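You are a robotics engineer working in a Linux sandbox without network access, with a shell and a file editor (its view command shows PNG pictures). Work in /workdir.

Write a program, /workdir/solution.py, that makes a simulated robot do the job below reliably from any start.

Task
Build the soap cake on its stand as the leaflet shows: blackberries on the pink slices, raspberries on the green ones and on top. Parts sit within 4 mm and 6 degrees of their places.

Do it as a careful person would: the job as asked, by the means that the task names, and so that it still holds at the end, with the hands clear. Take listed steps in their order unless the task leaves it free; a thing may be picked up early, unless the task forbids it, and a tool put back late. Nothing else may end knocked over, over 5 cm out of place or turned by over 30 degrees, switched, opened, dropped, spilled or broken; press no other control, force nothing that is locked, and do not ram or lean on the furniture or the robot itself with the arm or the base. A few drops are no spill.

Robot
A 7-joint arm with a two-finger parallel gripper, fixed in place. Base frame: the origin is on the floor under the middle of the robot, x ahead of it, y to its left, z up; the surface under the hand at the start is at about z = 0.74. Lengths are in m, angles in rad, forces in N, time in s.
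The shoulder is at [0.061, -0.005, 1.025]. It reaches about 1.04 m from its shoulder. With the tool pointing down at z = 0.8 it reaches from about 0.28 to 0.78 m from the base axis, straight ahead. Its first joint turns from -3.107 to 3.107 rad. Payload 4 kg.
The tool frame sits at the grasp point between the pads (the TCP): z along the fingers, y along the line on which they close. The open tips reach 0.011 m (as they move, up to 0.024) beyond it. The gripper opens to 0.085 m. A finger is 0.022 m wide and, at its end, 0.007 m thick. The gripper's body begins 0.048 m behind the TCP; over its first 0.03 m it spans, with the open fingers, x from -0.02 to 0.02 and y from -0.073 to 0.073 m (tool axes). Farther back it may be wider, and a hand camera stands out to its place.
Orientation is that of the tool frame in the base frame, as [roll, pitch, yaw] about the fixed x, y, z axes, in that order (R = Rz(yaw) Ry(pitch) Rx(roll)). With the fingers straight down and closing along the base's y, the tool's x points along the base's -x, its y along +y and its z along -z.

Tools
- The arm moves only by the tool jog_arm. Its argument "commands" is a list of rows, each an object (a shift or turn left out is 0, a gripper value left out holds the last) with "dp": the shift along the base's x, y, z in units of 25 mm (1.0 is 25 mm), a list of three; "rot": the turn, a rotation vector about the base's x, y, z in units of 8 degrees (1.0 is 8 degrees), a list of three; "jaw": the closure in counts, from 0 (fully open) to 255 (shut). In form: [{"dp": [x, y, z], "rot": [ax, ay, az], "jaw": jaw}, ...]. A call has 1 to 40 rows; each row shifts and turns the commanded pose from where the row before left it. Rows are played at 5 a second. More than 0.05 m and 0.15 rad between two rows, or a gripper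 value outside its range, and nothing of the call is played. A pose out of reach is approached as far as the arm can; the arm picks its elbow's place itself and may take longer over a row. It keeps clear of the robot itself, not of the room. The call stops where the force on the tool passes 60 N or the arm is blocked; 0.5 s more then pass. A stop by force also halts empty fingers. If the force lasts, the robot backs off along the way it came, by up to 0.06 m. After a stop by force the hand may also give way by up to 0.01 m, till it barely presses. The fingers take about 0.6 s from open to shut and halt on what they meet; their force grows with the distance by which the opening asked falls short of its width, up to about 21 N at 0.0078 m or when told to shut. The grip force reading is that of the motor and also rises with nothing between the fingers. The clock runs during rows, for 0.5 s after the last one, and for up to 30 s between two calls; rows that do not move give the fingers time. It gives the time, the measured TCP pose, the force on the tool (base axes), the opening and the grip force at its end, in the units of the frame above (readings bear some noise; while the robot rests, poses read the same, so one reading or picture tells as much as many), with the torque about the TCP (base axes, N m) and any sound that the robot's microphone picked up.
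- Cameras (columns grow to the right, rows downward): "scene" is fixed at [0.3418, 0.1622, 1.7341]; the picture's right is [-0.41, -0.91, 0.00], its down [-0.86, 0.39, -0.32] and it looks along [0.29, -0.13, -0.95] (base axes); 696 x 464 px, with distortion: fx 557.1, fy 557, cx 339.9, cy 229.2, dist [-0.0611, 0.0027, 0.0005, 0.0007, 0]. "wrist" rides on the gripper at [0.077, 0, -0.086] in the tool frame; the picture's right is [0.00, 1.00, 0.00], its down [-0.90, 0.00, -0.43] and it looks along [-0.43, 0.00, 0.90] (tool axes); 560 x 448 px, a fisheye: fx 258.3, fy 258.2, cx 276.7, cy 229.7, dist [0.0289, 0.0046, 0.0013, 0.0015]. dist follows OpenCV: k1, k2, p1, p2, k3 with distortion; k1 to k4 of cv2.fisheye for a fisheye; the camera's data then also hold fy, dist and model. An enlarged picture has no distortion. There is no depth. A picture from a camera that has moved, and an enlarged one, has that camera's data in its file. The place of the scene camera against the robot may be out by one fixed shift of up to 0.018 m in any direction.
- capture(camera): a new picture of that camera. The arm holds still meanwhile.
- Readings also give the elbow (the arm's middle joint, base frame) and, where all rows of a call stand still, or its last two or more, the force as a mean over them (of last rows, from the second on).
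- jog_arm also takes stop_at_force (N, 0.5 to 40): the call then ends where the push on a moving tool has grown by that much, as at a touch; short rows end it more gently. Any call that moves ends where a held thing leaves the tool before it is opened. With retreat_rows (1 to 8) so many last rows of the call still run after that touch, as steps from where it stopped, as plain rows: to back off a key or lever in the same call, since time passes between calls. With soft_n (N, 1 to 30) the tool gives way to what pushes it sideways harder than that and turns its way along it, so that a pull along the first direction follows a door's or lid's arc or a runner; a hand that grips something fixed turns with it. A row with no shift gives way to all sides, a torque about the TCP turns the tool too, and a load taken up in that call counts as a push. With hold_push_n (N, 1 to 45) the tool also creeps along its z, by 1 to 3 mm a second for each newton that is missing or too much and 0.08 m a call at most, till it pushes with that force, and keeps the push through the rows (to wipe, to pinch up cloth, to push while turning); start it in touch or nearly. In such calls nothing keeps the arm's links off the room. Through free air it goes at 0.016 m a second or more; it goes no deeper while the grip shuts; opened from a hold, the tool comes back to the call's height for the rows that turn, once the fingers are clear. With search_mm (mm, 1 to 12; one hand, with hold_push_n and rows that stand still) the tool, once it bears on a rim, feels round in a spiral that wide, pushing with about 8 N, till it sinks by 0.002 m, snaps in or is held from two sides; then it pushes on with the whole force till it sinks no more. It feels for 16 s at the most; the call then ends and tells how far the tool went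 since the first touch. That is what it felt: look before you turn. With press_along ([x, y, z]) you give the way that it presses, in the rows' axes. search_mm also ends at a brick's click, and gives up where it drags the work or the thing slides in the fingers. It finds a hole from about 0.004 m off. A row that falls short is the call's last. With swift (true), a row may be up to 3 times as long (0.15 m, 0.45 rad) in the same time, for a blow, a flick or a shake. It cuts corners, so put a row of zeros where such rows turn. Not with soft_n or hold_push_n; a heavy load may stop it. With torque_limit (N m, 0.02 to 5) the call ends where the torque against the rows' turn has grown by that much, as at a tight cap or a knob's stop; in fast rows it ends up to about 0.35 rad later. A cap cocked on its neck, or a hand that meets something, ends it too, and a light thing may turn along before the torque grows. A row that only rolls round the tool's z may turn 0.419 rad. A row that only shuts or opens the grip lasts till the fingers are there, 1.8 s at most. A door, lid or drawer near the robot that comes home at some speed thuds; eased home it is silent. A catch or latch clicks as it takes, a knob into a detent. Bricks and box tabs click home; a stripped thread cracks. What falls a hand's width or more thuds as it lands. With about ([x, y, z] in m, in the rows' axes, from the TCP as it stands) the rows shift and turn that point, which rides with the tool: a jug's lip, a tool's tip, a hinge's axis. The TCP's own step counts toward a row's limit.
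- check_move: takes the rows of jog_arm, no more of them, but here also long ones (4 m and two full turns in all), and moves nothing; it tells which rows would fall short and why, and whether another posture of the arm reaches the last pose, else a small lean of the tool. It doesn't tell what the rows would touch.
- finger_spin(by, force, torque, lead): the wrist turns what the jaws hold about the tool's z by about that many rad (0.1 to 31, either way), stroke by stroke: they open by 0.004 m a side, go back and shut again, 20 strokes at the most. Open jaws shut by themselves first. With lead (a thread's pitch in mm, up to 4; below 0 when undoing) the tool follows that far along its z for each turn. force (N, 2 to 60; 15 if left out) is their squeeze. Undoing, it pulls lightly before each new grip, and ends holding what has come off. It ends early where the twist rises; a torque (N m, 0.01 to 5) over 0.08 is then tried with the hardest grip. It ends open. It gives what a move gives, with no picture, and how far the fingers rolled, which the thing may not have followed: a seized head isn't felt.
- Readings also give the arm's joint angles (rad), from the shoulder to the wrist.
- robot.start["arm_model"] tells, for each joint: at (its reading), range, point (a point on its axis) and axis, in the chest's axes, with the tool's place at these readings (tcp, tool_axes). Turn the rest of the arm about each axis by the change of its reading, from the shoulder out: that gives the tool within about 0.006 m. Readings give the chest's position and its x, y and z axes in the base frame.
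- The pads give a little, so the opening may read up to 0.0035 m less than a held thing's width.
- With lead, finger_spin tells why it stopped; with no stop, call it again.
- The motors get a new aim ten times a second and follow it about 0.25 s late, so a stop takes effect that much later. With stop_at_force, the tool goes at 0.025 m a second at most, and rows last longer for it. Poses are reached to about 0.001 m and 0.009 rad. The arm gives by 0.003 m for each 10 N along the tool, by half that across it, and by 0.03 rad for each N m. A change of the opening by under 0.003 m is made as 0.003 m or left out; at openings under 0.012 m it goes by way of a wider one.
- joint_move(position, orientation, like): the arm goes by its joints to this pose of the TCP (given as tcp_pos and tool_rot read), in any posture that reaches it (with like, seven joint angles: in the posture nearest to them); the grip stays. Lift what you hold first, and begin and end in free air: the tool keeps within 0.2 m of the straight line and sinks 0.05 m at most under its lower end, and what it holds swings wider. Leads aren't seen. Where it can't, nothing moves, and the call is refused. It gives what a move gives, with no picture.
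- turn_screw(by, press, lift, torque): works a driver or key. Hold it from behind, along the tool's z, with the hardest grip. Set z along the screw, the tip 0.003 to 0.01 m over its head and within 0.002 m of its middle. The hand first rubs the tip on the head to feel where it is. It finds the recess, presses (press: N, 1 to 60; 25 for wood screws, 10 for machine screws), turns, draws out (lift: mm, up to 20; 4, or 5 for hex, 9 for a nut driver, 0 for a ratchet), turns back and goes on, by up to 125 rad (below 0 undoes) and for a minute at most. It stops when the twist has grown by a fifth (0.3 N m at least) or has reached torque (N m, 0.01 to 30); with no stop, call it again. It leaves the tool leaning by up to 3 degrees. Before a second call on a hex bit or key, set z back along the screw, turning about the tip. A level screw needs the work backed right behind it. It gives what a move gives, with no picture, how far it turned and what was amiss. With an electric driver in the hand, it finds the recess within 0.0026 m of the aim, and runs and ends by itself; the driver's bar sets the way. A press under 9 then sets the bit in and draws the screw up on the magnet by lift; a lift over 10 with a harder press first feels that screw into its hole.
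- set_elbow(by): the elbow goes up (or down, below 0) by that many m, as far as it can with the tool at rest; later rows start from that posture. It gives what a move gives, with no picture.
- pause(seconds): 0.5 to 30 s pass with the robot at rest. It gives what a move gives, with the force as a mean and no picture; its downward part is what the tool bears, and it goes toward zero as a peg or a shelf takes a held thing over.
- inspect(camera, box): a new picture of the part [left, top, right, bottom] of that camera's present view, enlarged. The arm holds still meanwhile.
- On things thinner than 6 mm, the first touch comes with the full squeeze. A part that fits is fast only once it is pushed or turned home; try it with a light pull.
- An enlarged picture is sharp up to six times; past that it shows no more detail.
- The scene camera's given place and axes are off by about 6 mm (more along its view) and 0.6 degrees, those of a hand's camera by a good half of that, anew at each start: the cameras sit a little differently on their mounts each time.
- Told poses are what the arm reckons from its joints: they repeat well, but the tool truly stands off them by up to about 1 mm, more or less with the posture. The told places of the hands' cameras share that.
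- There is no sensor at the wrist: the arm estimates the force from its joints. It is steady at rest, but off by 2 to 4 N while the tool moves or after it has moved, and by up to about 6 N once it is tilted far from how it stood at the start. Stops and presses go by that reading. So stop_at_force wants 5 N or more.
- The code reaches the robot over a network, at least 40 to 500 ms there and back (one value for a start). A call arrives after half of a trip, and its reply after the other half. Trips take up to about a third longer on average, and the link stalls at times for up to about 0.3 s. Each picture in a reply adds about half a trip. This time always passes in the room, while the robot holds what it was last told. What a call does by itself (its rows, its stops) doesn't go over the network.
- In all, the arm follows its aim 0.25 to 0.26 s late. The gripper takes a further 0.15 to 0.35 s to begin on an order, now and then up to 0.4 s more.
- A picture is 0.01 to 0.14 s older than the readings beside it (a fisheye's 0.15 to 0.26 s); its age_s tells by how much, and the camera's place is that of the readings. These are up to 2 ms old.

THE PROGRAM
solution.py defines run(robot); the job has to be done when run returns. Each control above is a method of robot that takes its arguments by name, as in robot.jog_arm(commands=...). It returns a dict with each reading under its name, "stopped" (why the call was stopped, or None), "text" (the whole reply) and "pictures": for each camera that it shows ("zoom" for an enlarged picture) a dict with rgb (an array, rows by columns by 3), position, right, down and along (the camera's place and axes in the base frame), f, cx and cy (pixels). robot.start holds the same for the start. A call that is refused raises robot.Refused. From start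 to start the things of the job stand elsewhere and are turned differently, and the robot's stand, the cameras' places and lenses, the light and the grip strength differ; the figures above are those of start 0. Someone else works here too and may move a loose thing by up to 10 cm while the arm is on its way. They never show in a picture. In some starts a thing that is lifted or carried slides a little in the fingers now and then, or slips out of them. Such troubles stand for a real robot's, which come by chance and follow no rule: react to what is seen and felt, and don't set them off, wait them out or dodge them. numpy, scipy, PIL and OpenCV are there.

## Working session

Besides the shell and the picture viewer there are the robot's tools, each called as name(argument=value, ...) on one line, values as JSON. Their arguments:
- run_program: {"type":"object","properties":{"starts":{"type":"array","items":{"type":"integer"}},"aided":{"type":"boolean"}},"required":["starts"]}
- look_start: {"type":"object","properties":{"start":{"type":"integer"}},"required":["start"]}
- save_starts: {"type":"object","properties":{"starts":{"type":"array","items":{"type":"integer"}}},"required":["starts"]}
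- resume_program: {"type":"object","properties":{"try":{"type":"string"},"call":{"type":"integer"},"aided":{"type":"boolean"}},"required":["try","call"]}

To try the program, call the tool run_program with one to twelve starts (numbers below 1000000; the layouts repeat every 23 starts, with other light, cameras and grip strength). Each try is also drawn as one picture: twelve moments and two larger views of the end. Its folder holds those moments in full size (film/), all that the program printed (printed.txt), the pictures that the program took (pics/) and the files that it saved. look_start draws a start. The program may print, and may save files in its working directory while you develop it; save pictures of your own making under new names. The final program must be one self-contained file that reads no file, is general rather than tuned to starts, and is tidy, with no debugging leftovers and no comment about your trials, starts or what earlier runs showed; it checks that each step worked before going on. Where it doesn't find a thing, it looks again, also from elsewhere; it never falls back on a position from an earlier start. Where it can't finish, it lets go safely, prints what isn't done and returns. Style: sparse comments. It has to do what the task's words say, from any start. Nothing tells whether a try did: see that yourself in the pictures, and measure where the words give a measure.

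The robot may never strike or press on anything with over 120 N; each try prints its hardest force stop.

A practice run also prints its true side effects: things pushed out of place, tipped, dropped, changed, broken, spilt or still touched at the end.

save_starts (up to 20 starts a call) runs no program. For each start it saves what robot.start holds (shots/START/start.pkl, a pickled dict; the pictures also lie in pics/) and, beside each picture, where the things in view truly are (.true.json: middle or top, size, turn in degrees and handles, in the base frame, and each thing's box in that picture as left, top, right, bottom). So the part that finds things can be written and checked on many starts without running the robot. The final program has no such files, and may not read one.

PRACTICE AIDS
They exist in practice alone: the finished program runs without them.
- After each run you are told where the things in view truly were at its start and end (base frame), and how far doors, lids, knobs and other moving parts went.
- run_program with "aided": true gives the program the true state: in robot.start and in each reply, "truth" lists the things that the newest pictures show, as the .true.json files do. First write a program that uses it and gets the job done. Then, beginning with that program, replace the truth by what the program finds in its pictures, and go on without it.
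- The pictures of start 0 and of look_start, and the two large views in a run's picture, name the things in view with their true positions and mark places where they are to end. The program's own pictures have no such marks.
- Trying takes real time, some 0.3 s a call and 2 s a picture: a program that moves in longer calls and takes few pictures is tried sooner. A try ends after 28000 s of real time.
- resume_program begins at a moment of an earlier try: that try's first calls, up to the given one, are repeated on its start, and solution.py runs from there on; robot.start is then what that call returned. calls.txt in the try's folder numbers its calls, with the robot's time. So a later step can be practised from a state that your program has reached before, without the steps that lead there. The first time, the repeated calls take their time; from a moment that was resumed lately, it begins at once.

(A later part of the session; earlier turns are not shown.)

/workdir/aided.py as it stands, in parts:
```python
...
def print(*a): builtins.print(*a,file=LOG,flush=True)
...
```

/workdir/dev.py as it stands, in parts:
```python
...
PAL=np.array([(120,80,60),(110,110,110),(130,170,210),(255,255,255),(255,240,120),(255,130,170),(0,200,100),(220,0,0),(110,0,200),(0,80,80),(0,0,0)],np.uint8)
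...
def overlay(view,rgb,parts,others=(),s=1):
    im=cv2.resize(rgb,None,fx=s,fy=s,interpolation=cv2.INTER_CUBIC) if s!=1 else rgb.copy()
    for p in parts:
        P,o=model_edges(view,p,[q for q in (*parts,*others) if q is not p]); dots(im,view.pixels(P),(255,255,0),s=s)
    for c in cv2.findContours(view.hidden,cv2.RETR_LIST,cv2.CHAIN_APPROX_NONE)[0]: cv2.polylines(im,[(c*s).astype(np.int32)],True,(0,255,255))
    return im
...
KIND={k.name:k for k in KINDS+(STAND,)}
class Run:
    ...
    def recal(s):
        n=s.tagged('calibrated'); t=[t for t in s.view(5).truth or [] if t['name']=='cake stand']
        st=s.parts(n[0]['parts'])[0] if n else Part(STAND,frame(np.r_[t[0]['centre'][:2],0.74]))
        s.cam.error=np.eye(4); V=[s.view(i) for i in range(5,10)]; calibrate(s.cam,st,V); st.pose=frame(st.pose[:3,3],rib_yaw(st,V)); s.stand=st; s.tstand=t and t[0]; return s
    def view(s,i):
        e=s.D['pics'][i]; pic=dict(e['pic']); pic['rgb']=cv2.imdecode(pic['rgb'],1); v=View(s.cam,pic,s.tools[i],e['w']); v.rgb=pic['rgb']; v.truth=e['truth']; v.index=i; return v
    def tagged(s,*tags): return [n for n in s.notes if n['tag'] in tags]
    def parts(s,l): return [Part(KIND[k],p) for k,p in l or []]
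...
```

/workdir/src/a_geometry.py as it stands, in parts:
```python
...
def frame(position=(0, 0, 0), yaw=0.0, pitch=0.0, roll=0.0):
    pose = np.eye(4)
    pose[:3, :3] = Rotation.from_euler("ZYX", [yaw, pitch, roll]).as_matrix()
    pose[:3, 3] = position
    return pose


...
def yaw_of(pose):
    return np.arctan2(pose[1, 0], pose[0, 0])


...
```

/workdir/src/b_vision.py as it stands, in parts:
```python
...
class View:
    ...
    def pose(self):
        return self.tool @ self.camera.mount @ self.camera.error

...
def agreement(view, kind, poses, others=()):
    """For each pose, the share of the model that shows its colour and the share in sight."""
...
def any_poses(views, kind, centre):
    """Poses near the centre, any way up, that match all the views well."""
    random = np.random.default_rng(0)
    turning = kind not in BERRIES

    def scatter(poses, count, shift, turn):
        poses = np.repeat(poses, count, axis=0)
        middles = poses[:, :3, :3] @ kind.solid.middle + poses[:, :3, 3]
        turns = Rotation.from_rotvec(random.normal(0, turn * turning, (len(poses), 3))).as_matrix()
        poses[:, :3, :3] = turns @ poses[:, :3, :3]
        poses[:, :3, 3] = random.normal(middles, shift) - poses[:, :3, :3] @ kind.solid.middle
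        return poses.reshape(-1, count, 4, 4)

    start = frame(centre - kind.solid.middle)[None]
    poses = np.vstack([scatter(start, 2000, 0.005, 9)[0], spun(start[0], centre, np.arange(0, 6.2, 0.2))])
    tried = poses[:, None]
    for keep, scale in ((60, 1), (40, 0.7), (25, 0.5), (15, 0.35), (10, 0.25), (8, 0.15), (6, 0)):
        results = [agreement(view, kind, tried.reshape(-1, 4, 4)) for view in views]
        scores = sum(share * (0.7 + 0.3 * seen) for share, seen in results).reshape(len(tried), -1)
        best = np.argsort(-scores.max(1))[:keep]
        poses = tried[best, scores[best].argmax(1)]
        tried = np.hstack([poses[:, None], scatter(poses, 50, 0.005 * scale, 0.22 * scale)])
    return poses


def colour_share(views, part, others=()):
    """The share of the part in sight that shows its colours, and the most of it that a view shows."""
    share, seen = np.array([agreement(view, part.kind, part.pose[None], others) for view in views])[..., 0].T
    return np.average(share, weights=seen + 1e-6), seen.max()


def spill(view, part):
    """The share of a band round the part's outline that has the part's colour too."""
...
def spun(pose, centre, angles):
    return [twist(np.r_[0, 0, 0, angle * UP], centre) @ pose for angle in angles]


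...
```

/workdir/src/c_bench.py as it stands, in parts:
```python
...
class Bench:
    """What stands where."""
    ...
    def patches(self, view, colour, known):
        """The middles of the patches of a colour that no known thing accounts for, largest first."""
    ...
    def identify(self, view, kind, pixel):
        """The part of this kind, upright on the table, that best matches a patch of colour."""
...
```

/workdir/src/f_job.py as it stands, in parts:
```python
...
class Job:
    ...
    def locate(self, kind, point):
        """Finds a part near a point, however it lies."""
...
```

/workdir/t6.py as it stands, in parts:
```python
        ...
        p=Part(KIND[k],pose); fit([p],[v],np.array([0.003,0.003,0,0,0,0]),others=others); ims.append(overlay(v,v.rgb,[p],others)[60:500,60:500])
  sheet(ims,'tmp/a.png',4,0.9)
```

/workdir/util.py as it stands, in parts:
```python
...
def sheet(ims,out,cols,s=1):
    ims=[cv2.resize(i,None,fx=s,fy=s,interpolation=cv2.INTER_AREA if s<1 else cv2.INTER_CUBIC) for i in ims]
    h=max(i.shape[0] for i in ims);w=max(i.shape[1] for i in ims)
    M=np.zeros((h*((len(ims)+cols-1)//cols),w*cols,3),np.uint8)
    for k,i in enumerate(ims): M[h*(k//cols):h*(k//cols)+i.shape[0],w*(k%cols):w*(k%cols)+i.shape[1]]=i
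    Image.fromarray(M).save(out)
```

```bash
cd /workdir && cat src/e_plan.py src/z_debug.py
```

```text
# ---------------------------------------------------------------- planning grips

HOVER, PLAY, RELEASE = 0.07, 0.012, 0.008
TURNS = np.radians(range(0, 360, 20))


def closing_turns(kind):
    return TURNS if kind.round else (-np.pi / 2, np.pi / 2)


def top_grips(kind):
    """Tool poses, in the part's axes, that hold it from above, each with a cost."""
    leans = (0, 0.15, 0.3, 0.45, 0.6) if kind.round else (0, -0.15, 0.15, -0.3, 0.3)
    for turn, lean in itertools.product(closing_turns(kind), leans):
        aside = 0.009 * np.sin(lean)
        depth = (kind.grip_depth - (0.011 - abs(aside)) * abs(np.sin(lean))) / np.cos(lean)
        pads = hand((kind.grip_height + kind.grip_depth) * UP, turn, lean)
        yield pads @ frame((aside, 0, depth - tip_depth(kind.width))), 3 * abs(lean)


def slanting_grips(kind):
    """Tool poses that hold a part by its middle from any side, for one that has fallen over."""
    leans = np.radians(range(0, 360, 15))
    for turn, lean, depth in itertools.product(closing_turns(kind), leans, (0.008, 0.002, -0.003)):
        pads = hand(kind.solid.middle, turn, lean)
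        yield pads @ frame((0, 0, depth - tip_depth(kind.width))), 3 - 200 * depth


def way_out(tool):
    """The steepest way along which open fingers leave a part."""
    return unit(UP - tool[2, 1] * tool[:3, 1])


class Planner:
    def __init__(self, bench, camera):
        self.bench, self.camera = bench, camera

    def effort(self, part, pose, grip, play):
        """How awkward it is to hold the part so at this pose; infinite where it can't be done."""
        tool = pose @ grip
        if tool[2, 2] > -0.3:
            return np.inf
        reach = max(strain(tool), strain(shifted(tool, HOVER * way_out(tool))))
        if reach > 1:
            return np.inf
        points = apply(tool, np.vstack([hand_points(part.kind.width + more) for more in (0, play)]))
        gap = self.bench.clearance(points, but=part)
        if gap < 0.0004 or points[:, 2].min() < self.bench.level(pose[:3, 3]) + 0.001:
            return np.inf
        eye = (tool @ self.camera.mount)[:3, 3]
        hidden = screened(eye, apply(pose, part.kind.body.corners), self.bench.things(but=part)).mean()
        return reach ** 2 + reach ** 8 + 0.004 / gap + 2 * hidden

    def seat(self, part, grip, places):
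        """The least effort of setting the part in one of the places, that place and the pose in it."""
        best = np.inf, None, None
        if grip[2, 2] > -0.75:
            return best
        above = 0.0
        if part.kind in BERRIES:
            above = max(RING_HEIGHT + 0.0012 - apply(grip, hand_points(part.kind.width))[:, 2].min(), 0)
        for place, turn in itertools.product(places, TURNS if part.kind.round else [0]):
            pose = frame(above * UP, turn)
            effort = self.effort(part, place.pose @ pose, grip, RELEASE)
            if effort < best[0]:
                best = effort, place, pose
        return best

    def rest(self, part, grip, spot):
        """The least effort of setting the part down at a spot, upright if it can be, and that pose."""
        best = np.inf, None
        for tilt, yaw in itertools.product((0, np.pi / 2, -np.pi / 2), TURNS):
            if tilt and best[0] < 20:
                break
            pose = frame(spot, yaw) @ twist(np.r_[0, 0, 0, tilt * grip[:3, 1]])
            pose = shifted(pose, (spot[2] - apply(pose, part.kind.solid.corners)[:, 2].min()) * UP)
            effort = self.effort(part, pose, grip, RELEASE) + 20 * abs(tilt)
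            if not part.kind.round:
                effort += 2 * abs(np.sin(yaw - bearing(spot)))
            if effort < best[0]:
                best = effort, pose
        return best

    def possible_grips(self, parts, family):
        options = [(self.effort(part, part.pose, grip, PLAY) + cost, part, grip)
                   for part in parts for grip, cost in family(part.kind)]
        return sorted((option for option in options if option[0] < np.inf), key=lambda option: option[0])

    def choose(self, places):
        """The part to take next and the grip on it.

        Where none can go straight to its place, one is to be set down better, or else one in its way."""
        parts = self.bench.parts_for(places[0])
        options = self.possible_grips(parts, top_grips)
        totals = [effort + self.seat(part, grip, places)[0] for effort, part, grip in options[:10]]
        if min(totals, default=np.inf) == np.inf:
            fallen = [part for part in parts if tilt_of(part.pose) > 0.3]
            options = options[:10] + self.possible_grips(fallen, slanting_grips)[:60]
            options = options or self.possible_grips(self.bench.neighbours(parts), top_grips)[:10]
            totals = [effort + self.rest(part, grip, self.bench.free_spot(part.middle))[0]
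                      for effort, part, grip in options]
        if min(totals, default=np.inf) == np.inf:
            raise Stuck(f"no {places[0].kind.name} can be taken")
        return options[np.argmin(totals)][1:]




# DEBUG TAIL
import pickle, time, traceback
_LOG = open("log.txt", "w")
_NOTES, _PICS, _JOB = [], [], []
np.set_printoptions(suppress=True, linewidth=220, precision=2)


def _fmt(v):
    if isinstance(v, (float, np.floating)):
        return f"{v:.4g}" if abs(v) < 0.1 else f"{v:.2f}"
    if isinstance(v, (np.ndarray, list)):
        return "[" + " ".join(f"{x:.1f}" for x in np.ravel(v)) + "]"
    return str(v)


def note(tag, view=None, parts=(), **values):
    job = _JOB[0]
    name = parts[0].kind.name if parts else ""
    where = (parts[0].middle * 1000).round(1).tolist() if parts else ""
    print(f"c{_Spy.calls} {tag} {'v%d' % view.index if view else ''} {name} {where}",
          *[f"{k}={_fmt(v)}" for k, v in values.items()], file=_LOG, flush=True)
    _NOTES.append(dict(tag=tag, call=_Spy.calls, view=view and view.index, values=values,
                       parts=[(p.kind.name, p.pose) for p in parts], in_hand=job.in_hand,
                       cake=job.bench and [(p.kind.name, p.pose) for p in job.bench.cake],
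                       loose=job.bench and [(p.kind.name, p.pose) for p in job.bench.loose],
                       held=job.held and (job.held.kind.name, job.held.pose)))


class _Spy:
    calls = 0

    def __init__(self, robot):
        self.robot, self.start = robot, robot.start

    def __getattr__(self, name):
        def call(**kw):
            if _Spy.calls > 950:
                raise RuntimeError("too many calls")
            reply = getattr(self.robot, name)(**kw)
            _Spy.calls += 1
            if name == "inspect":
                pic = dict(reply["pictures"]["zoom"])
                pic["rgb"] = cv2.imencode(".png", pic["rgb"])[1]
                _PICS.append(dict(pic=pic, truth=reply.get("truth"), w=_JOB[0].arm.opening))
            elif reply.get("stopped") or "sound" in reply["text"]:
                print(f"c{_Spy.calls}   STOP {name}", reply["stopped"], reply["tcp_pos"], reply["force"],
                      [l for l in reply["text"].split("\n") if "sound" in l], file=_LOG, flush=True)
            if "tcp_pos" in reply:
                _NOTES.append(dict(tag="call", name=name, call=_Spy.calls, kw=kw,
                                   reply={k: v for k, v in reply.items() if k not in ("pictures", "truth", "text")}))
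            return reply
        return call


_view_init, _job_init, _run = View.__init__, Job.__init__, run


def _vinit(self, *a):
    _view_init(self, *a)
    self.index = len(_PICS) - 1


def _jinit(self, robot):
    _JOB.append(self)
    _job_init(self, robot)


View.__init__, Job.__init__ = _vinit, _jinit


def run(robot):
    t0 = time.process_time()
    try:
        _run(_Spy(robot))
    except Exception:
        traceback.print_exc(file=_LOG)
        print("CRASH")
    cam = _JOB[0].arm.camera
    print("calls", _Spy.calls, "pics", len(_PICS), "cpu", round(time.process_time() - t0), "sim", _JOB[0].arm.state["time_s"], file=_LOG, flush=True)
    pickle.dump(dict(notes=_NOTES, pics=_PICS, camera=dict(vars(cam))), open("log.pkl", "wb"))
```

```bash
cd /workdir && cat src/f_job.py
```

```text
# ---------------------------------------------------------------- the job

LOOKOUTS = [(0.46, 0.15), (0.62, 0.32), (0.70, 0.05), (0.64, -0.28), (0.46, -0.25)]
MORE_LOOKOUTS = [(0.56, -0.08), (0.70, -0.14), (0.69, 0.22), (0.52, 0.42), (0.40, 0.30), (0.40, 0.0),
                 (0.52, -0.38)]
OVERVIEW = [117, 50, 437, 370]
LOOKOUT_HEIGHT, CAMERA_DOWN = 1.05, 0.44
TOLERANCE, TURN_TOLERANCE = 0.004, np.radians(6)


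def ball(centre, radius):
    return centre + radius * np.vstack([np.eye(3), -np.eye(3)])


class Job:
    def __init__(self, robot):
        self.arm = Arm(robot)
        self.bench = self.planner = None
        self.held = self.in_hand = None
        self.unchecked = False

    # -- moving and looking

    def outline(self):
        """Points on the hand and on what it holds, in tool axes."""
        points = hand_points(self.arm.opening)
        if self.held:
            points = np.vstack([points, apply(self.in_hand, self.held.kind.solid.corners)])
        return points

    def check_hold(self):
        if self.held and self.arm.opening < self.held.kind.width - 0.005:
            name, self.held, self.unchecked = self.held.kind.name, None, True
            raise Surprise(f"the {name} slipped out of the fingers")

    def travel(self, goal):
        """Goes straight up, over all things and straight down to the goal."""
        path = between(self.arm.pose, goal)
        heights = np.array([pose[2, 3] for pose in path])
        if self.bench:
            outline = self.outline()
            heights += [self.bench.headroom(apply(pose, outline)) for pose in path]
        apart = abs(np.arange(len(path)) - np.arange(len(path))[:, None])
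        heights = (heights - 0.02 * np.maximum(apart - 1, 0)).max(1)
        path = [shifted(pose, (z - pose[2, 3]) * UP) for pose, z in zip(path, heights)]
        path = path[:1] + path + [path[-1], goal, goal]
        for leg in np.array_split(path, len(path) // 20 + 1):
            self.arm.raise_elbow()
            arrived = self.arm.follow(list(leg))
            self.check_hold()
            if not arrived:
                raise Surprise(f"the arm was stopped: {self.arm.state['stopped']}")

    def overview(self, spot):
        self.travel(hand((*spot, LOOKOUT_HEIGHT), 0, CAMERA_DOWN))
        return self.arm.enlarge(OVERVIEW)

    def look_round(self, point, radius):
        """Views of a place from three sides."""
        arm, views = self.arm, []
        first = np.copysign(2.0, wrap(hand_coordinates(arm.pose)[3] - bearing(point)))
        for heading in (first, 0, -first):
            for lean in (0, 0.15, 0.3, 0.45, 0.6):
                tool = arm.viewpoint(point, 0.12 + radius, heading, lean)
                tool = shifted(tool, self.bench.headroom(apply(tool, self.outline())) * UP)
                if strain(tool) < 1:
                    self.travel(tool)
                    views.append(arm.look_at(ball(point, radius)))
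                    break
        return views

    # -- finding things

    def prepare(self):
        """Looks the bench over and, on the stand's rim, finds how the camera sits."""
        arm = self.arm
        arm.unwind()
        views = [self.overview(spot) for spot in LOOKOUTS]
        arm.camera.balance(views)
        for view in views:
            view.sort_colours()
        stand = find_stand(views)
        centre = stand.pose[:3, 3] + STAND.height * UP
        close = []
        for distance, heading, lean in ((0.26, 0, 0), (0.22, -1.7, 0), (0.2, 0, CAMERA_DOWN), (0.2, 0, -0.1),
                                        (0.22, 1.7, 0)):
            self.travel(arm.viewpoint(centre, distance, heading, lean))
            close.append(arm.look_at(centre + circle(0.115)))
        edges = calibrate(arm.camera, stand, close)
        stand.pose = frame(stand.pose[:3, 3], rib_yaw(stand, close))
        note("calibrated", close[0], [stand], edges=edges, yaw=np.degrees(yaw_of(stand.pose)))
        if edges < 0.4:
            raise Stuck("the stand is not to be seen")
        for view in views:
            view.sort_colours()
        self.bench = Bench(stand, views)
        self.planner = Planner(self.bench, arm.camera)
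        for view in views:
            self.bench.take_stock(view, 0.6)

    def search(self, kind):
        """Looks from more and more places till enough parts of a kind are found."""
        bench, here, tried = self.bench, self.arm.pose[:2, 3], []
        for spot in sorted(LOOKOUTS, key=lambda spot: np.linalg.norm(spot - here)) + MORE_LOOKOUTS:
            if not bench.lacks(kind):
                return
            view = self.overview(spot)
            bench.take_stock(view, 0.8)
            note("search", view, bench.loose, kind=kind.name, lacks=bench.lacks(kind))
            for pixel in bench.patches(view, kind.colour, bench.loose):
                point = bench.meet(view, pixel)
                if bench.lacks(kind) and all(np.linalg.norm(point - other) > 0.03 for other in tried):
                    tried.append(point)
                    self.locate(kind, point)
        if bench.lacks(kind):
            raise Stuck(f"a {kind.name} is not to be found")

    def locate(self, kind, point):
        """Finds a part near a point, however it lies."""
        bench = self.bench
        views = self.look_round(point, kind.solid.radius + 0.035)
        rays = []
        for view in views:
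            view.colours[bench.explained(view, bench.loose)] = HIDDEN
            pixels = np.argwhere(view.colours == kind.colour)[:, ::-1]
            if len(pixels) > 100:
                rays.append((view.eye, unit(view.rays(np.median(pixels, axis=0)))))
        if len(rays) < 2:
            return
        across = [np.eye(3) - np.outer(ray, ray) for _, ray in rays]
        centre = np.linalg.solve(sum(across), sum(a @ eye for a, (eye, _) in zip(across, rays)))
        parts = [Part(kind, pose) for pose in any_poses(views, kind, centre)]
        for view in views:
            view.sort_colours()
        for part in parts:
            spread = np.array([0.004] * 3 + [0.1 * (kind not in BERRIES)] * 3)
            edges = fit([part], views, spread, others=bench.things()[1:])
            part.match = colour_share(views, part, bench.things()[1:])[0] * (0.4 + 0.6 * edges)
        part = max(parts, key=lambda part: part.match)
        note("locate", views[0], [part], match=part.match, tilt=np.degrees(tilt_of(part.pose)))
        if part.match > 0.6:
            bench.add(part)

    def sight(self, part, span):
        """Finds a loose part anew from close by."""
        kind, others = part.kind, self.bench.things(but=part)
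        view = self.arm.look_at(ball(part.middle, kind.solid.radius + span))
        turning = not kind.round or tilt_of(part.pose) > 0.3
        turns = np.radians([-16, -8, 0, 8, 16]) if turning else [0]
        part.pose = best_pose(view, kind, spun(part.pose, part.middle, turns), span, span / 4, others=others)[0]
        edges = fit([part], [view], np.array([0.003, 0.003, 0, 0, 0, 0.1 * turning]), others=others)
        share = colour_share([view], part, others)[0]
        note("sight", view, [part], share=share, edges=edges)
        if share < 0.65 or edges < 0.4:
            self.bench.loose.remove(part)
            raise Surprise(f"the {kind.name} is not where it was")

    def sight_held(self, view):
        """Finds how the held part sits in the fingers.

        Its distance shows only in its size, so that is corrected only where it has clearly changed."""
        part, others = self.held, self.bench.things()
        part.pose = view.tool @ self.in_hand
        before = part.pose
        middle = part.middle
        sight, closing = unit(middle - view.eye), view.tool[:3, 1]
        axes = np.array([unit(np.cross(closing, sight)), closing, sight])
        start = best_pose(view, part.kind, [part.pose], 0.009, 0.003, axes[:2] * [[1], [0]], others)[0]
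        start = start if np.linalg.norm(start - part.pose) > 0.003 else part.pose
        pitch = 0.05 * (part.kind not in BERRIES)
        free = None
        for depth in (0.004, 0)[part.kind in BERRIES:]:
            part.pose = start
            edges = fit([part], [view], np.array([0.004, 0.001, depth, 0, pitch, 0]), axes.T, others=others)
            free = (part.middle - middle) @ sight * 1000 if depth else free
            if abs((part.middle - middle) @ sight) > 0.00014 / part.kind.width:
                break
        self.in_hand = inverse(view.tool) @ part.pose
        note("held", view, [part], edges=edges, share=colour_share([view], part, others)[0], free=free,
             shift=(part.middle - middle) @ view.tool[:3, :3] * 1000,
             pitch=np.degrees(turn_between(before, part.pose) @ closing))

    def sight_cake(self, views):
        """Finds where the cake stands as seen from here."""
        bench = self.bench
        before = bench.stand.pose
        guides = [Part(part.kind, part.pose) for part in bench.cake if part.kind in (STAND, *SLICES)]
        others = [thing for thing in bench.things() + [self.held] if thing and thing.kind not in (STAND, *SLICES)]
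        others += [thing for thing in bench.loose + [self.held] if thing and thing.kind in SLICES]
        edges = fit(guides, views, np.array([0.002, 0.002, 0.0001, 0, 0, 0]), others=others)
        shift = (guides[0].pose - before)[:3, 3]
        shift[2] = 0.5 * (guides[0].pose[2, 3] + TABLE) - before[2, 3]
        for part in bench.cake:
            part.pose = shifted(part.pose, shift)
        note("cake", views[0], guides, edges=edges, shift=shift * 1000)

    # -- checking

    def measure(self, place, views):
        """The part in a place as the views show it, and how much of the tolerance it uses."""
        kind, others = place.kind, self.bench.things(but=place.part)
        part = Part(kind, place.part.pose)
        part.pose = best_pose(views[0], kind, [part.pose], 0.009, 0.003, others=others)[0] if kind in BERRIES \
            else part.pose
        height = 0.002 if len(views) > 1 or kind in SLICES else 0
        tilt = 0.02 * (kind not in BERRIES)
        edges = fit([part], views, np.array([0.003, 0.003, height, tilt, tilt, 0.03 * (kind in SLICES)]),
                    others=others)
        share, seen = colour_share(views, part, others)
        part.match = share * (0.4 + 0.6 * edges)
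        distance, angle = place.miss(part.pose)
        note("measure", views[0], [part], n=len(views), edges=edges, share=share, seen=seen,
             miss=(inverse(place.pose) @ part.pose)[:3, 3] * 1000, angle=np.degrees(angle))
        if share < 0.55 and seen > 0.15:
            return part, np.inf
        return part, max(distance / TOLERANCE, angle / TURN_TOLERANCE)

    def check_cake(self):
        """Looks at the cake from all sides; what is not in its place counts as loose again."""
        bench = self.bench
        views = self.look_round(bench.stand.pose[:3, 3] + 0.09 * UP, 0.1)
        self.sight_cake(views)
        for place in bench.places:
            if not place.part:
                continue
            part, used = self.measure(place, views) if place.base.part else (place.part, np.inf)
            if used < min(0.5 + 0.15 * place.tries, 1.1):
                place.part.pose = shifted(place.pose, (part.pose - place.pose)[:3, 3] * [0.5, 0.5, 0])
                place.tries = 9
            else:
                note("misplaced", views[0], [part], used=used)
                place.part = None
                if used < np.inf and part.match > 0.6:
                    bench.loose.append(part)
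        self.unchecked = False

    # -- handling

    def pick(self, part, grip):
        arm, kind = self.arm, part.kind

        def tool(height):
            return shifted(part.pose @ grip, height * way_out(part.pose @ grip))

        self.travel(tool(HOVER))
        arm.set_opening(kind.width + PLAY)
        self.sight(part, 0.012)
        for height in (HOVER / 2, 0):
            if not arm.feel_to(tool(height)):
                arm.follow([tool(HOVER)] * 2)
                self.bench.loose.remove(part)
                raise Surprise("the fingers met something")
            self.sight(part, 0.006)
        arm.settle(tool(0), np.zeros(3), 0.0012)
        arm.set_opening(0)
        self.bench.loose.remove(part)
        if abs(arm.opening - kind.width) > 0.003:
            note("bad grip", opening=arm.opening)
            arm.set_opening(kind.width + PLAY)
            arm.follow([tool(HOVER)] * 2)
            raise Surprise(f"the {kind.name} is not held well")
        meant, seen = inverse(grip), inverse(arm.pose) @ part.pose
        middle = apply(meant, kind.solid.middle)
        slack = np.r_[apply(seen, kind.solid.middle) - middle, turn_between(meant, seen)]
        self.held, self.in_hand = part, twist(slack * [1, 0, 1, 0, 1, 0], middle) @ meant
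        note("gripped", opening=arm.opening, slack=slack[:3] * 1000, lean=np.arccos(-grip[2, 2]))

    def let_go(self):
        """Opens a little and lifts the hand off the part."""
        arm, part = self.arm, self.held
        part.pose = arm.pose @ self.in_hand
        arm.set_opening(part.kind.width + RELEASE)
        self.held = None
        arm.follow([shifted(arm.pose, 0.04 * UP)] * 2, 0.015)
        return part

    def put(self, place, seat):
        """Sets the held part in its place; false if it would not go in."""
        arm, part = self.arm, self.held

        def tool(height):
            return shifted(place.pose @ seat @ inverse(self.in_hand), height * UP)

        body = apply(place.pose @ seat, part.kind.body.corners)
        entry = self.bench.rise(body + 0.003 * UP, 0.003) + 0.003
        self.travel(tool(entry + 0.012))
        for _ in range(3):
            view = arm.look_at(np.vstack([ball(arm.pose[:3, 3], 0.03), place.pose[:3, 3] + circle(0.09)]))
            self.sight_held(view)
            self.sight_cake([view])
            if self.planner.effort(part, place.pose @ seat, inverse(self.in_hand), RELEASE) == np.inf:
                return False
            foot = self.in_hand[:3, 3]
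            clear = arm.settle(tool(entry), foot, 0.0007)
            if clear and part.kind in SLICES:
                clear = arm.settle(tool(0.007), foot, 0.0005)
            if clear:
                arm.feel_to(tool(0 if part.kind in BERRIES else -0.001), 0.002)
            self.check_hold()
            short = (arm.pose - tool(0))[:3, 3]
            note("put", short=short * 1000, entry=entry * 1000)
            if short[2] < 0.0025:
                break
            arm.follow([tool(entry + 0.012)] * 2, 0.015)
            self.check_hold()
        else:
            return False
        place.part = self.let_go()
        place.part.pose = place.pose
        place.tries = place.tries % 9 + 1
        view = arm.look_at(place.pose[:3, 3] + circle(0.08))
        self.sight_cake([view])
        step_done = all(other.part for other in self.bench.places if other.kind is place.kind and other.base.kind is place.base.kind)
        self.unchecked = self.measure(place, [view])[1] > 0.65 or step_done
        return True

    def set_aside(self):
        """Stands the held part on a free spot."""
        arm, part = self.arm, self.held
        spot = self.bench.free_spot(arm.pose[:3, 3])
        pose = self.planner.rest(part, inverse(self.in_hand), spot)[1]
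        if pose is None:
            raise Stuck(f"there is no room to set the {part.kind.name} down")
        self.travel(shifted(pose @ inverse(self.in_hand), HOVER * UP))
        self.sight_held(arm.look_at(ball(arm.pose[:3, 3], 0.05)))
        tool = pose @ inverse(self.in_hand)
        lowest = apply(tool, self.outline())[:, 2].min()
        if arm.feel_to(shifted(tool, (spot[2] + 0.008 - lowest) * UP)):
            arm.feel_to(shifted(tool, (spot[2] - 0.002 - lowest) * UP), 0.002)
        self.check_hold()
        self.let_go()
        note("aside", None, [part], tilt=np.degrees(tilt_of(part.pose)))
        if tilt_of(part.pose) < 0.2:
            part.pose = frame(np.r_[part.pose[:2, 3], spot[2]], yaw_of(part.pose))
            self.bench.loose.append(part)

    def advance(self, places):
        """Does the next thing that is due."""
        if self.held:
            places = [place for place in places if place.kind is self.held.kind]
            _, place, seat = self.planner.seat(self.held, inverse(self.in_hand), places)
            if not (place and self.put(place, seat)):
                self.set_aside()
        elif self.unchecked:
            self.check_cake()
        else:
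            self.search(places[0].kind)
            self.pick(*self.planner.choose(places))

    def build(self):
        for _ in range(150):
            places = self.bench.next_places()
            if not (places or self.unchecked):
                return
            try:
                self.advance(places)
            except Surprise as surprise:
                note("surprise", why=str(surprise))
        raise Stuck("too many tries")

    def finish(self):
        """Puts down what is still held and takes the hand clear."""
        if self.held:
            self.set_aside()
        self.overview(LOOKOUTS[0])


def run(robot):
    job = Job(robot)
    try:
        job.prepare()
        job.build()
    except Stuck as problem:
        print("Not done:", problem)
        note("stuck", why=str(problem))
    job.finish()
```

```bash
cd /workdir && cat dev.py util.py ev.sh f.sh t4.py; ls runs; ls runs/011_start4 runs/011_start4/film | head -40; ls shots
```

```text
import pickle, sys, glob, time
import numpy as np, cv2
from util import sheet
np.set_printoptions(suppress=True,linewidth=200,precision=1)
for f in sorted(glob.glob('/workdir/src/[a-y]_*.py')): exec(compile(open(f).read(),f,'exec'))
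PAL=np.array([(120,80,60),(110,110,110),(130,170,210),(255,255,255),(255,240,120),(255,130,170),(0,200,100),(220,0,0),(110,0,200),(0,80,80),(0,0,0)],np.uint8)
def tool_of(l): return frame(l['tcp'],*l['rot'][::-1])
def start_camera(s):
    d=pickle.load(open(f'/workdir/shots/{s%23}/start.pkl','rb')); return Camera(d['pictures']['wrist'],frame(d['tcp_pos'],*d['tool_rot'][::-1]))
def dots(im,px,col,r=1.0,s=1):
    for u in px: cv2.circle(im,tuple(np.round(np.clip((u+.5)*s-.5,-2000,3000)*16).astype(int)),int(16*r),col,-1,cv2.LINE_AA,4)
    return im
def overlay(view,rgb,parts,others=(),s=1):
    im=cv2.resize(rgb,None,fx=s,fy=s,interpolation=cv2.INTER_CUBIC) if s!=1 else rgb.copy()
    for p in parts:
        P,o=model_edges(view,p,[q for q in (*parts,*others) if q is not p]); dots(im,view.pixels(P),(255,255,0),s=s)
    for c in cv2.findContours(view.hidden,cv2.RETR_LIST,cv2.CHAIN_APPROX_NONE)[0]: cv2.polylines(im,[(c*s).astype(np.int32)],True,(0,255,255))
    return im
def load9(s):
    D=pickle.load(open(f'/workdir/runs/009_start{s}/log.pkl','rb')); cam=start_camera(s)
    h=np.vstack([log_colours(l['pic']['rgb'])[0][::4,::4].reshape(-1,2) for l in D['log'][:5]]); m=np.array([0.24,-0.15])
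    for r in (0.15,0.1,0.06,0.04): m=np.median(h[np.linalg.norm(h-m,axis=1)<r],0)
    cam.cast[:]=m
    t=[t for t in D['truth'] if t['name']=='cake stand'][0]
    V=[View(cam,l['pic'],tool_of(l),l['w']) for l in D['log']]
    for v,l in zip(V,D['log']): v.rgb=l['pic']['rgb']
    st=Part(STAND,frame(np.r_[t['centre'][:2],0.74])); calibrate(cam,st,V[6:])
    return D,cam,V,st,t
KIND={k.name:k for k in KINDS+(STAND,)}
class Run:
        if not path.startswith('runs'): path='runs/'+path
        s.D=pickle.load(open(f'/workdir/{path}/log.pkl','rb')); s.cam=Camera.__new__(Camera); vars(s.cam).update(s.D['camera']); s.notes=s.D['notes']
        C={n['call']:n['reply'] for n in s.notes if n['tag']=='call'}; s.tools=[]; r=None
        for c in range(1,max(C)+3):
            if c in C: r=C[c]
            else: s.tools.append(frame(r['tcp_pos'],*r['tool_rot'][::-1]))
    def recal(s):
        n=s.tagged('calibrated'); t=[t for t in s.view(5).truth or [] if t['name']=='cake stand']
        st=s.parts(n[0]['parts'])[0] if n else Part(STAND,frame(np.r_[t[0]['centre'][:2],0.74]))
        s.cam.error=np.eye(4); V=[s.view(i) for i in range(5,10)]; calibrate(s.cam,st,V); st.pose=frame(st.pose[:3,3],rib_yaw(st,V)); s.stand=st; s.tstand=t and t[0]; return s
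    def view(s,i):
        e=s.D['pics'][i]; pic=dict(e['pic']); pic['rgb']=cv2.imdecode(pic['rgb'],1); v=View(s.cam,pic,s.tools[i],e['w']); v.rgb=pic['rgb']; v.truth=e['truth']; v.index=i; return v
    def tagged(s,*tags): return [n for n in s.notes if n['tag'] in tags]
    def parts(s,l): return [Part(KIND[k],p) for k,p in l or []]
    def show(s,n,size=None):
        v=s.view(n['view']); P=s.parts(n['parts']); others=[q for q in s.parts(n['cake'])+s.parts(n['loose'])+s.parts(n['held'] and [n['held']]) if all(np.abs(q.middle-p.middle).max()>0.006 for p in P)]
        im=overlay(v,v.rgb,P,others); cv2.putText(im,f"v{n['view']} {n['tag']}",(5,20),0,0.6,(255,255,255),2)
        return cv2.resize(im,(size,size),interpolation=cv2.INTER_AREA) if size else im
import numpy as np, cv2
from PIL import Image
def sheet(ims,out,cols,s=1):
    ims=[cv2.resize(i,None,fx=s,fy=s,interpolation=cv2.INTER_AREA if s<1 else cv2.INTER_CUBIC) for i in ims]
    h=max(i.shape[0] for i in ims);w=max(i.shape[1] for i in ims)
    M=np.zeros((h*((len(ims)+cols-1)//cols),w*cols,3),np.uint8)
    for k,i in enumerate(ims): M[h*(k//cols):h*(k//cols)+i.shape[0],w*(k%cols):w*(k%cols)+i.shape[1]]=i
    Image.fromarray(M).save(out)
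#!/bin/bash
# events of runs
for d in "$@"; do echo "== $d: $(tail -1 runs/$d/log.txt)"; grep -E "surprise|misplaced|aside|locate|stuck|bad grip|Error|sound|left the|blocked|passed" runs/$d/log.txt | sed -e 's/; the commanded pose.*got//' -e 's/  */ /g' | cut -c1-${W:-130} | head -${N:-10}; done
f () 
{ 
    awk -v a=$2 -v b=$3 '{c=substr($1,2)+0; if(c>=a&&c<=b)print}' runs/$1/log.txt | grep -v -E " sight |measure.*n=3" | sed -e 's/stopped in row \([0-9]*\): the force on the tool changed.*got/r\1/' -e 's/  */ /g' | cut -c1-150
}
from dev import *
for s in sys.argv[1:]:
    R=Run(s).recal(); print(s,'cam error',R.cam.error[:3,3]*1000,'stand',(R.stand.pose[:3,3]-[*R.tstand['centre'][:2],0.74])*1000,np.degrees(yaw_of(R.stand.pose)).round(1),R.tstand['yaw'])
    last=None; E=[]
    for n in R.tagged('sight','held'):
        if 'slice' not in n['parts'][0][0]: continue
        if n['tag']=='sight': last=n; continue
        if last is None: continue
        v=R.view(last['view']); p=R.parts(last['parts'])[0]; fit([p],[v],np.array([0.003,0.003,0,0,0,0.1])); a=apply(inverse(v.tool),p.middle)
        t=min([t for t in v.truth if 'slice' in t['name']],key=lambda t:np.linalg.norm(np.array(t['centre'])-p.middle)); e=(p.pose[:2,3]-t['centre'][:2])*1000
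        fit([p],[v],np.array([0.004]*3+[0.03]*3)); b=apply(inverse(v.tool),p.middle)
        v=R.view(n['view']); q=R.parts(n['parts'])[0]; fit([q],[v],np.array([0.004,0.001,0.004,0,0.05,0]),v.tool[:3,:3]); c=apply(inverse(v.tool),q.middle)
        E.append(np.r_[e,(b-a)*1000,c[1]*1000]); last=None
        if len(E)>9: break
    print('   err vs truth, free-fixed, held y: mean',np.mean(E,0),'std',np.std(E,0))
002_start0
003_start0
004_start0
005_start0
006_start0
007_start1
007_start2
007_start3
007_start4
007_start5
007_start6
007_start7
007_start8
008_start7
009_start0
009_start1
009_start10
009_start11
009_start2
009_start3
009_start4
009_start5
009_start6
009_start7
009_start8
009_start9
010_start0
011_start1
011_start2
011_start3
011_start4
011_start5
011_start6
runs/011_start4:
calls.txt
film
film.png
log.pkl
log.txt
pics
printed.txt
solution.py

runs/011_start4/film:
00_0s.png
01_44s.png
02_91s.png
03_132s.png
04_186s.png
05_294s.png
06_406s.png
07_620s.png
08_727s.png
09_853s.png
10_1053s.png
11_1181s.png
0
1
10
11
2
3
4
5
6
7
8
9
```

View /workdir/start0/pics/000_scene.png

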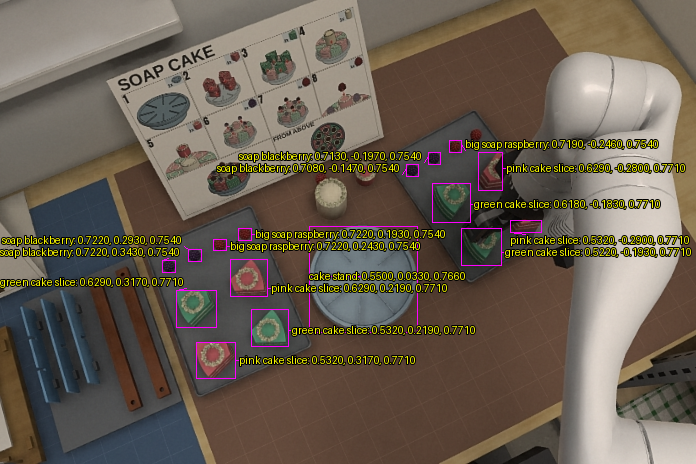

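```bash
cd /workdir && source f.sh; grep -n -E "locate|search|surprise" runs/011_start4/log.txt | head -12; grep -n -E "locate|search|surprise" runs/011_start5/log.txt | head -12
cat > t8.py <<'EOF'
from dev import *
ims=[]
for run in ('011_start4','011_start5','011_start2','011_start3','011_start1','011_start6'):
    R=Run(run).recal()
    for n in R.tagged('locate')[:3]:
        kind=KIND[n['parts'][0][0]]
        V=[R.view(n['view']+k) for k in range(3)]
        p=R.parts(n['parts'])[0]
        t=min([t for t in V[0].truth if t['name'].split()[-1]==kind.name.split()[-1]] or [None],key=lambda t:t and np.linalg.norm(np.array(t['centre'])-p.middle))
        print(run,n['view'],kind.name,p.middle*1000,np.degrees(yaw_of(p.pose)).round(1),n['values'],t and {k:t[k] for k in t if k in('centre','yaw','tilt','size')})
EOF
python t8.py
```

```text
117:c266 surprise    why=the green slice slipped out of the fingers
126:c280 search v70 tier [735.0, -53.6, 757.7] kind=green slice lacks=True
127:c282 search v71 tier [735.0, -53.6, 757.7] kind=green slice lacks=True
128:c294 locate v72 green slice [491.6, -169.1, 770.2] match=0.59 tilt=7.21
129:c305 locate v75 green slice [492.0, -176.5, 771.9] match=0.95 tilt=0.33
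190:c399 surprise    why=the tier is not where it was
191:c401 search v104 blackberry [676.5, -169.6, 754.5] kind=tier lacks=False
265:c515 surprise    why=the blackberry slipped out of the fingers
280:c530 search v142 raspberry [708.4, 195.8, 754.5] kind=blackberry lacks=False
7:c36 surprise    why=the pink slice slipped out of the fingers
9:c49 search v16 green slice [526.2, -80.8, 771.0] kind=pink slice lacks=True
10:c59 locate v17 pink slice [451.5, 410.8, 771.0] match=0.49 tilt=10.09
11:c69 locate v20 pink slice [457.2, 408.8, 771.3] match=0.83 tilt=0.25
270:c628 surprise    why=the pink slice slipped out of the fingers
275:c643 search v139 green slice [526.2, -80.8, 771.0] kind=pink slice lacks=True
276:c645 search v140 green slice [526.2, -80.8, 771.0] kind=pink slice lacks=True
277:c655 locate v141 pink slice [520.1, -304.9, 767.5] match=0.95 tilt=0.31
334:c772 surprise    why=the pink slice slipped out of the fingers
339:c786 search v171 green slice [526.2, -80.8, 771.0] kind=pink slice lacks=True
340:c796 locate v172 pink slice [561.0, -204.2, 773.9] match=0.96 tilt=9.36
011_start4 72 green slice [ 491.6 -169.1  770.2] -46.7 {'match': np.float64(0.5867610435451664), 'tilt': np.float64(7.213375298829493)} {'centre': [0.493, -0.176, 0.771], 'size': [0.052, 0.06, 0.054], 'yaw': 71.0, 'tilt': 0}
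011_start4 75 green slice [ 492.  -176.5  771.9] 70.9 {'match': np.float64(0.9519264219128972), 'tilt': np.float64(0.32609115064768995)} {'centre': [0.493, -0.176, 0.771], 'size': [0.052, 0.06, 0.054], 'yaw': 71.0, 'tilt': 0}
011_start5 17 pink slice [451.5 410.8 771. ] -16.0 {'match': np.float64(0.494357644200038), 'tilt': np.float64(10.089979935524088)} {'centre': [0.458, 0.408, 0.771], 'size': [0.052, 0.06, 0.054], 'yaw': 95.0, 'tilt': 0}
011_start5 20 pink slice [457.2 408.8 771.3] 95.2 {'match': np.float64(0.8269223118917156), 'tilt': np.float64(0.25038351637894163)} {'centre': [0.458, 0.408, 0.771], 'size': [0.052, 0.06, 0.054], 'yaw': 95.0, 'tilt': 0}
011_start5 141 pink slice [ 520.1 -304.9  767.5] -46.4 {'match': np.float64(0.9539364393436144), 'tilt': np.float64(0.31482848355248705)} {'centre': [0.521, -0.305, 0.767], 'size': [0.052, 0.06, 0.054], 'yaw': -47.0, 'tilt': 0}
```

```bash
cd /workdir && cat > t9.py <<'EOF'
from dev import *
ims=[]
for run,vs in (('011_start4',[70,71]),('011_start5',[16,140,171])):
    R=Run(run).recal()
    V=[R.view(i) for i in range(5)]
    B=Bench(R.stand,V)
    for i in vs:
        n=[n for n in R.tagged('search') if n['view']==i][0]
        v=R.view(i); B.loose=R.parts(n['loose'])
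        cake=R.parts(n['cake'])[1:]
        for pl in B.places: pl.part=None
        for p in cake:
            pl=min([q for q in B.places if q.kind is p.kind and q.base.part],key=lambda q:np.linalg.norm(q.pose[:3,3]-p.pose[:3,3])); pl.part=p
        kind=KIND[n['values']['kind']]
        found=[]
        for px in B.patches(v,kind.colour,B.loose):
            p=B.identify(v,kind,px); found.append(p)
            print(run,i,px,p.middle*1000,np.degrees(yaw_of(p.pose)).round(),round(p.match,2),colour_share([v],p),spill(v,p))
        ims.append(overlay(v,v.rgb,found)); ims.append(PAL[v.colours])
sheet(ims,'tmp/a.png',4,0.6)
EOF
python t9.py
```

```text
011_start4 71 [533 320] [ 492.4 -174.9  771. ] 71.0 0.73 (np.float64(0.9684075131734442), np.float64(0.567991527120069)) 0.0
011_start4 71 [557 303] [ 492.4 -174.9  771. ] 71.0 0.73 (np.float64(0.9684084949101215), np.float64(0.5680028232682391)) 0.0
011_start4 71 [559 333] [ 492.4 -174.9  771. ] 71.0 0.73 (np.float64(0.9684082388692081), np.float64(0.5679997980422896)) 0.0
011_start4 71 [530 291] [ 505.9 -160.2  771. ] 124.0 0.28 (np.float64(0.39668050865965027), np.float64(0.8126764147463472)) 0.02158273381294964
011_start5 16 [ 53 349] [458.9 408.3 771. ] 97.0 0.76 (np.float64(0.7770311448495637), np.float64(1.0)) 0.0
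011_start5 16 [ 82 347] [458.2 408.1 771. ] 94.0 0.77 (np.float64(0.7841288792382884), np.float64(1.0)) 0.0
011_start5 16 [ 28 334] [458.4 436.2 771. ] -150.0 0.0 (np.float64(0.49679161452126075), np.float64(1.0)) 0.12949640287769784
011_start5 16 [ 35 372] [451.4 435.3 771. ] -30.0 0.0 (np.float64(0.4927732859270967), np.float64(1.0)) 0.08633093525179857
011_start5 140 [559 489] [ 530.5 -295.   767. ] -91.0 0.18 (np.float64(0.6832729774414676), np.float64(0.19308636843136343)) 0.0
011_start5 171 [559 269] [ 556.7 -196.7  771. ] -75.0 0.0 (np.float64(0.478487876745299), np.float64(0.14057727502875011)) 0.0
```

View /workdir/tmp/a.png

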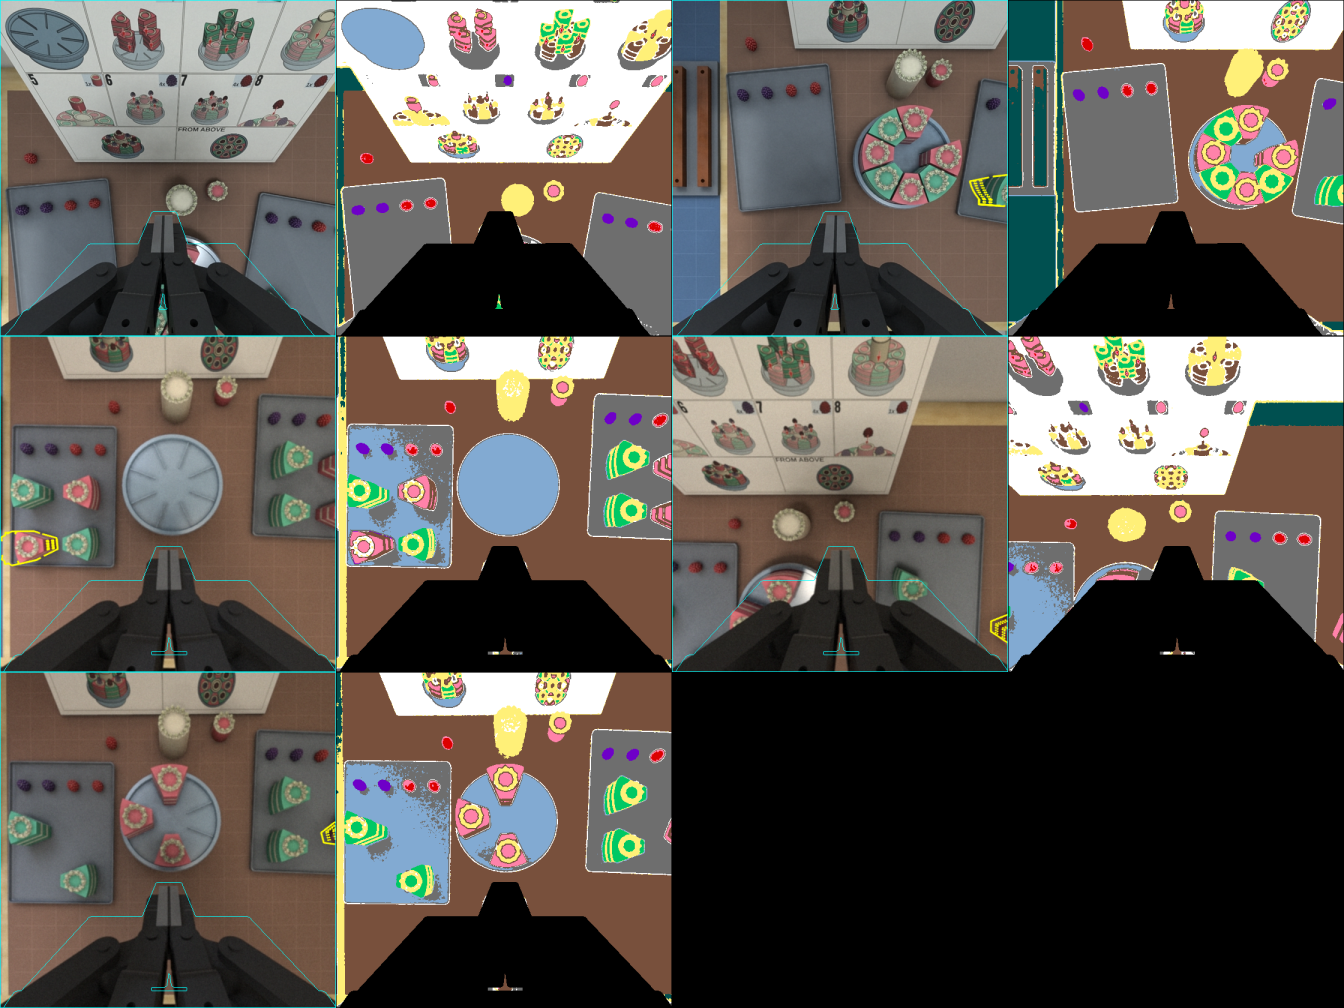

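```bash
cd /workdir && cp -r src src_011 && python - <<'EOF'
import re
def sub(path, old, new):
    s=open(path).read(); assert s.count(old)==1,(path,old,s.count(old)); open(path,'w').write(s.replace(old,new))

# diversity in the pose search
sub('src/b_vision.py','''    start = frame(centre - kind.solid.middle)[None]
    poses = np.vstack([scatter(start, 2000, 0.005, 9)[0], spun(start[0], centre, np.arange(0, 6.2, 0.2))])
    tried = poses[:, None]
    for keep, scale in ((60, 1), (40, 0.7), (25, 0.5), (15, 0.35), (10, 0.25), (8, 0.15), (6, 0)):
        results = [agreement(view, kind, tried.reshape(-1, 4, 4)) for view in views]
        scores = sum(share * (0.7 + 0.3 * seen) for share, seen in results).reshape(len(tried), -1)
        best = np.argsort(-scores.max(1))[:keep]
        poses = tried[best, scores[best].argmax(1)]
        tried = np.hstack([poses[:, None], scatter(poses, 50, 0.005 * scale, 0.22 * scale)])
    return poses
''','''    tried = scatter(frame(centre - kind.solid.middle)[None], 4000, 0.006, 9).reshape(-1, 1, 4, 4)
    for keep, scale in ((80, 1), (60, 0.8), (40, 0.6), (25, 0.4), (15, 0.25), (12, 0.15), (10, 0)):
        results = [agreement(view, kind, tried.reshape(-1, 4, 4)) for view in views]
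        scores = sum(share * (0.7 + 0.3 * seen) for share, seen in results).reshape(len(tried), -1)
        best = np.argsort(-scores.max(1))[:600]
        poses = tried[best, scores[best].argmax(1)]
        axes = poses[:, :3, 2 * kind.round:3].reshape(len(poses), -1)
        repeats = np.triu(np.linalg.norm(axes - axes[:, None], axis=-1) < 0.35, 1).any(0)
        poses = poses[~repeats][:keep]
        tried = np.hstack([poses[:, None], scatter(poses, 50, 0.005 * scale, 0.22 * scale)])
    return poses
''')
EOF
cat > t10.py <<'EOF'
from dev import *
def bench_for(R,n):
    B=Bench(R.stand,[R.view(i) for i in range(5)]); B.loose=R.parts(n['loose'])
    for p in R.parts(n['cake'])[1:]:
        pl=min([q for q in B.places if q.kind is p.kind and q.base.part],key=lambda q:np.linalg.norm(q.pose[:3,3]-p.pose[:3,3])); pl.part=p
    return B
def note(tag,view=None,parts=(),**kw): global LAST; LAST=(parts,kw)
if __name__=='__main__':
  ims=[]
  for run in sys.argv[1:]:
    R=Run(run).recal()
    for n in R.tagged('locate'):
        kind=KIND[n['parts'][0][0]]
        V=[R.view(n['view']+k) for k in range(n['values'].get('n',3))]
        J=Job.__new__(Job); J.bench=bench_for(R,n); J.look_round=lambda *a:V
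        import dev; dev.note=note
        t0=time.time(); J.locate(kind,R.parts(n['parts'])[0].middle); p=LAST[0][0]
        t=min([t for t in V[0].truth or [] if t['name'].split()[-1]==kind.name.split()[-1]] or [None],key=lambda t:t and np.linalg.norm(np.array(t['centre'])-p.middle))
        print(run,n['view'],kind.name,p.middle*1000,np.degrees(yaw_of(p.pose)).round(1),{k:round(float(v),2) for k,v in LAST[1].items()},t and [t[k] for k in t if k in('centre','yaw','tilt')],round(time.time()-t0,1))
        ims+=[cv2.resize(overlay(v,v.rgb,[p]),(220,220),interpolation=cv2.INTER_AREA) for v in V]
  sheet(ims,'tmp/a.png',6)
EOF
python t10.py 011_start4 011_start5
```

```text
011_start4 72 green slice [ 493.1 -176.2  770.9] 71.1 {'match': 0.96, 'tilt': 0.23} [[0.493, -0.176, 0.771], 71.0, 0] 3.1
011_start4 75 green slice [ 493.2 -176.4  771.5] 70.8 {'match': 0.95, 'tilt': 0.21} [[0.493, -0.176, 0.771], 71.0, 0] 2.1
011_start5 17 pink slice [458.4 407.7 772.7] 95.7 {'match': 0.7, 'tilt': 3.99} [[0.458, 0.408, 0.771], 95.0, 0] 2.0
011_start5 20 pink slice [457.6 408.7 772. ] 95.1 {'match': 0.75, 'tilt': 3.56} [[0.458, 0.408, 0.771], 95.0, 0] 2.0
011_start5 141 pink slice [ 521.1 -305.1  767.7] -46.4 {'match': 0.95, 'tilt': 0.39} [[0.521, -0.305, 0.767], -47.0, 0] 2.0
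011_start5 172 pink slice [ 562.4 -204.4  773.9] -44.2 {'match': 0.96, 'tilt': 9.54} [[0.562, -0.205, 0.774], -44.0, 9] 2.6
```

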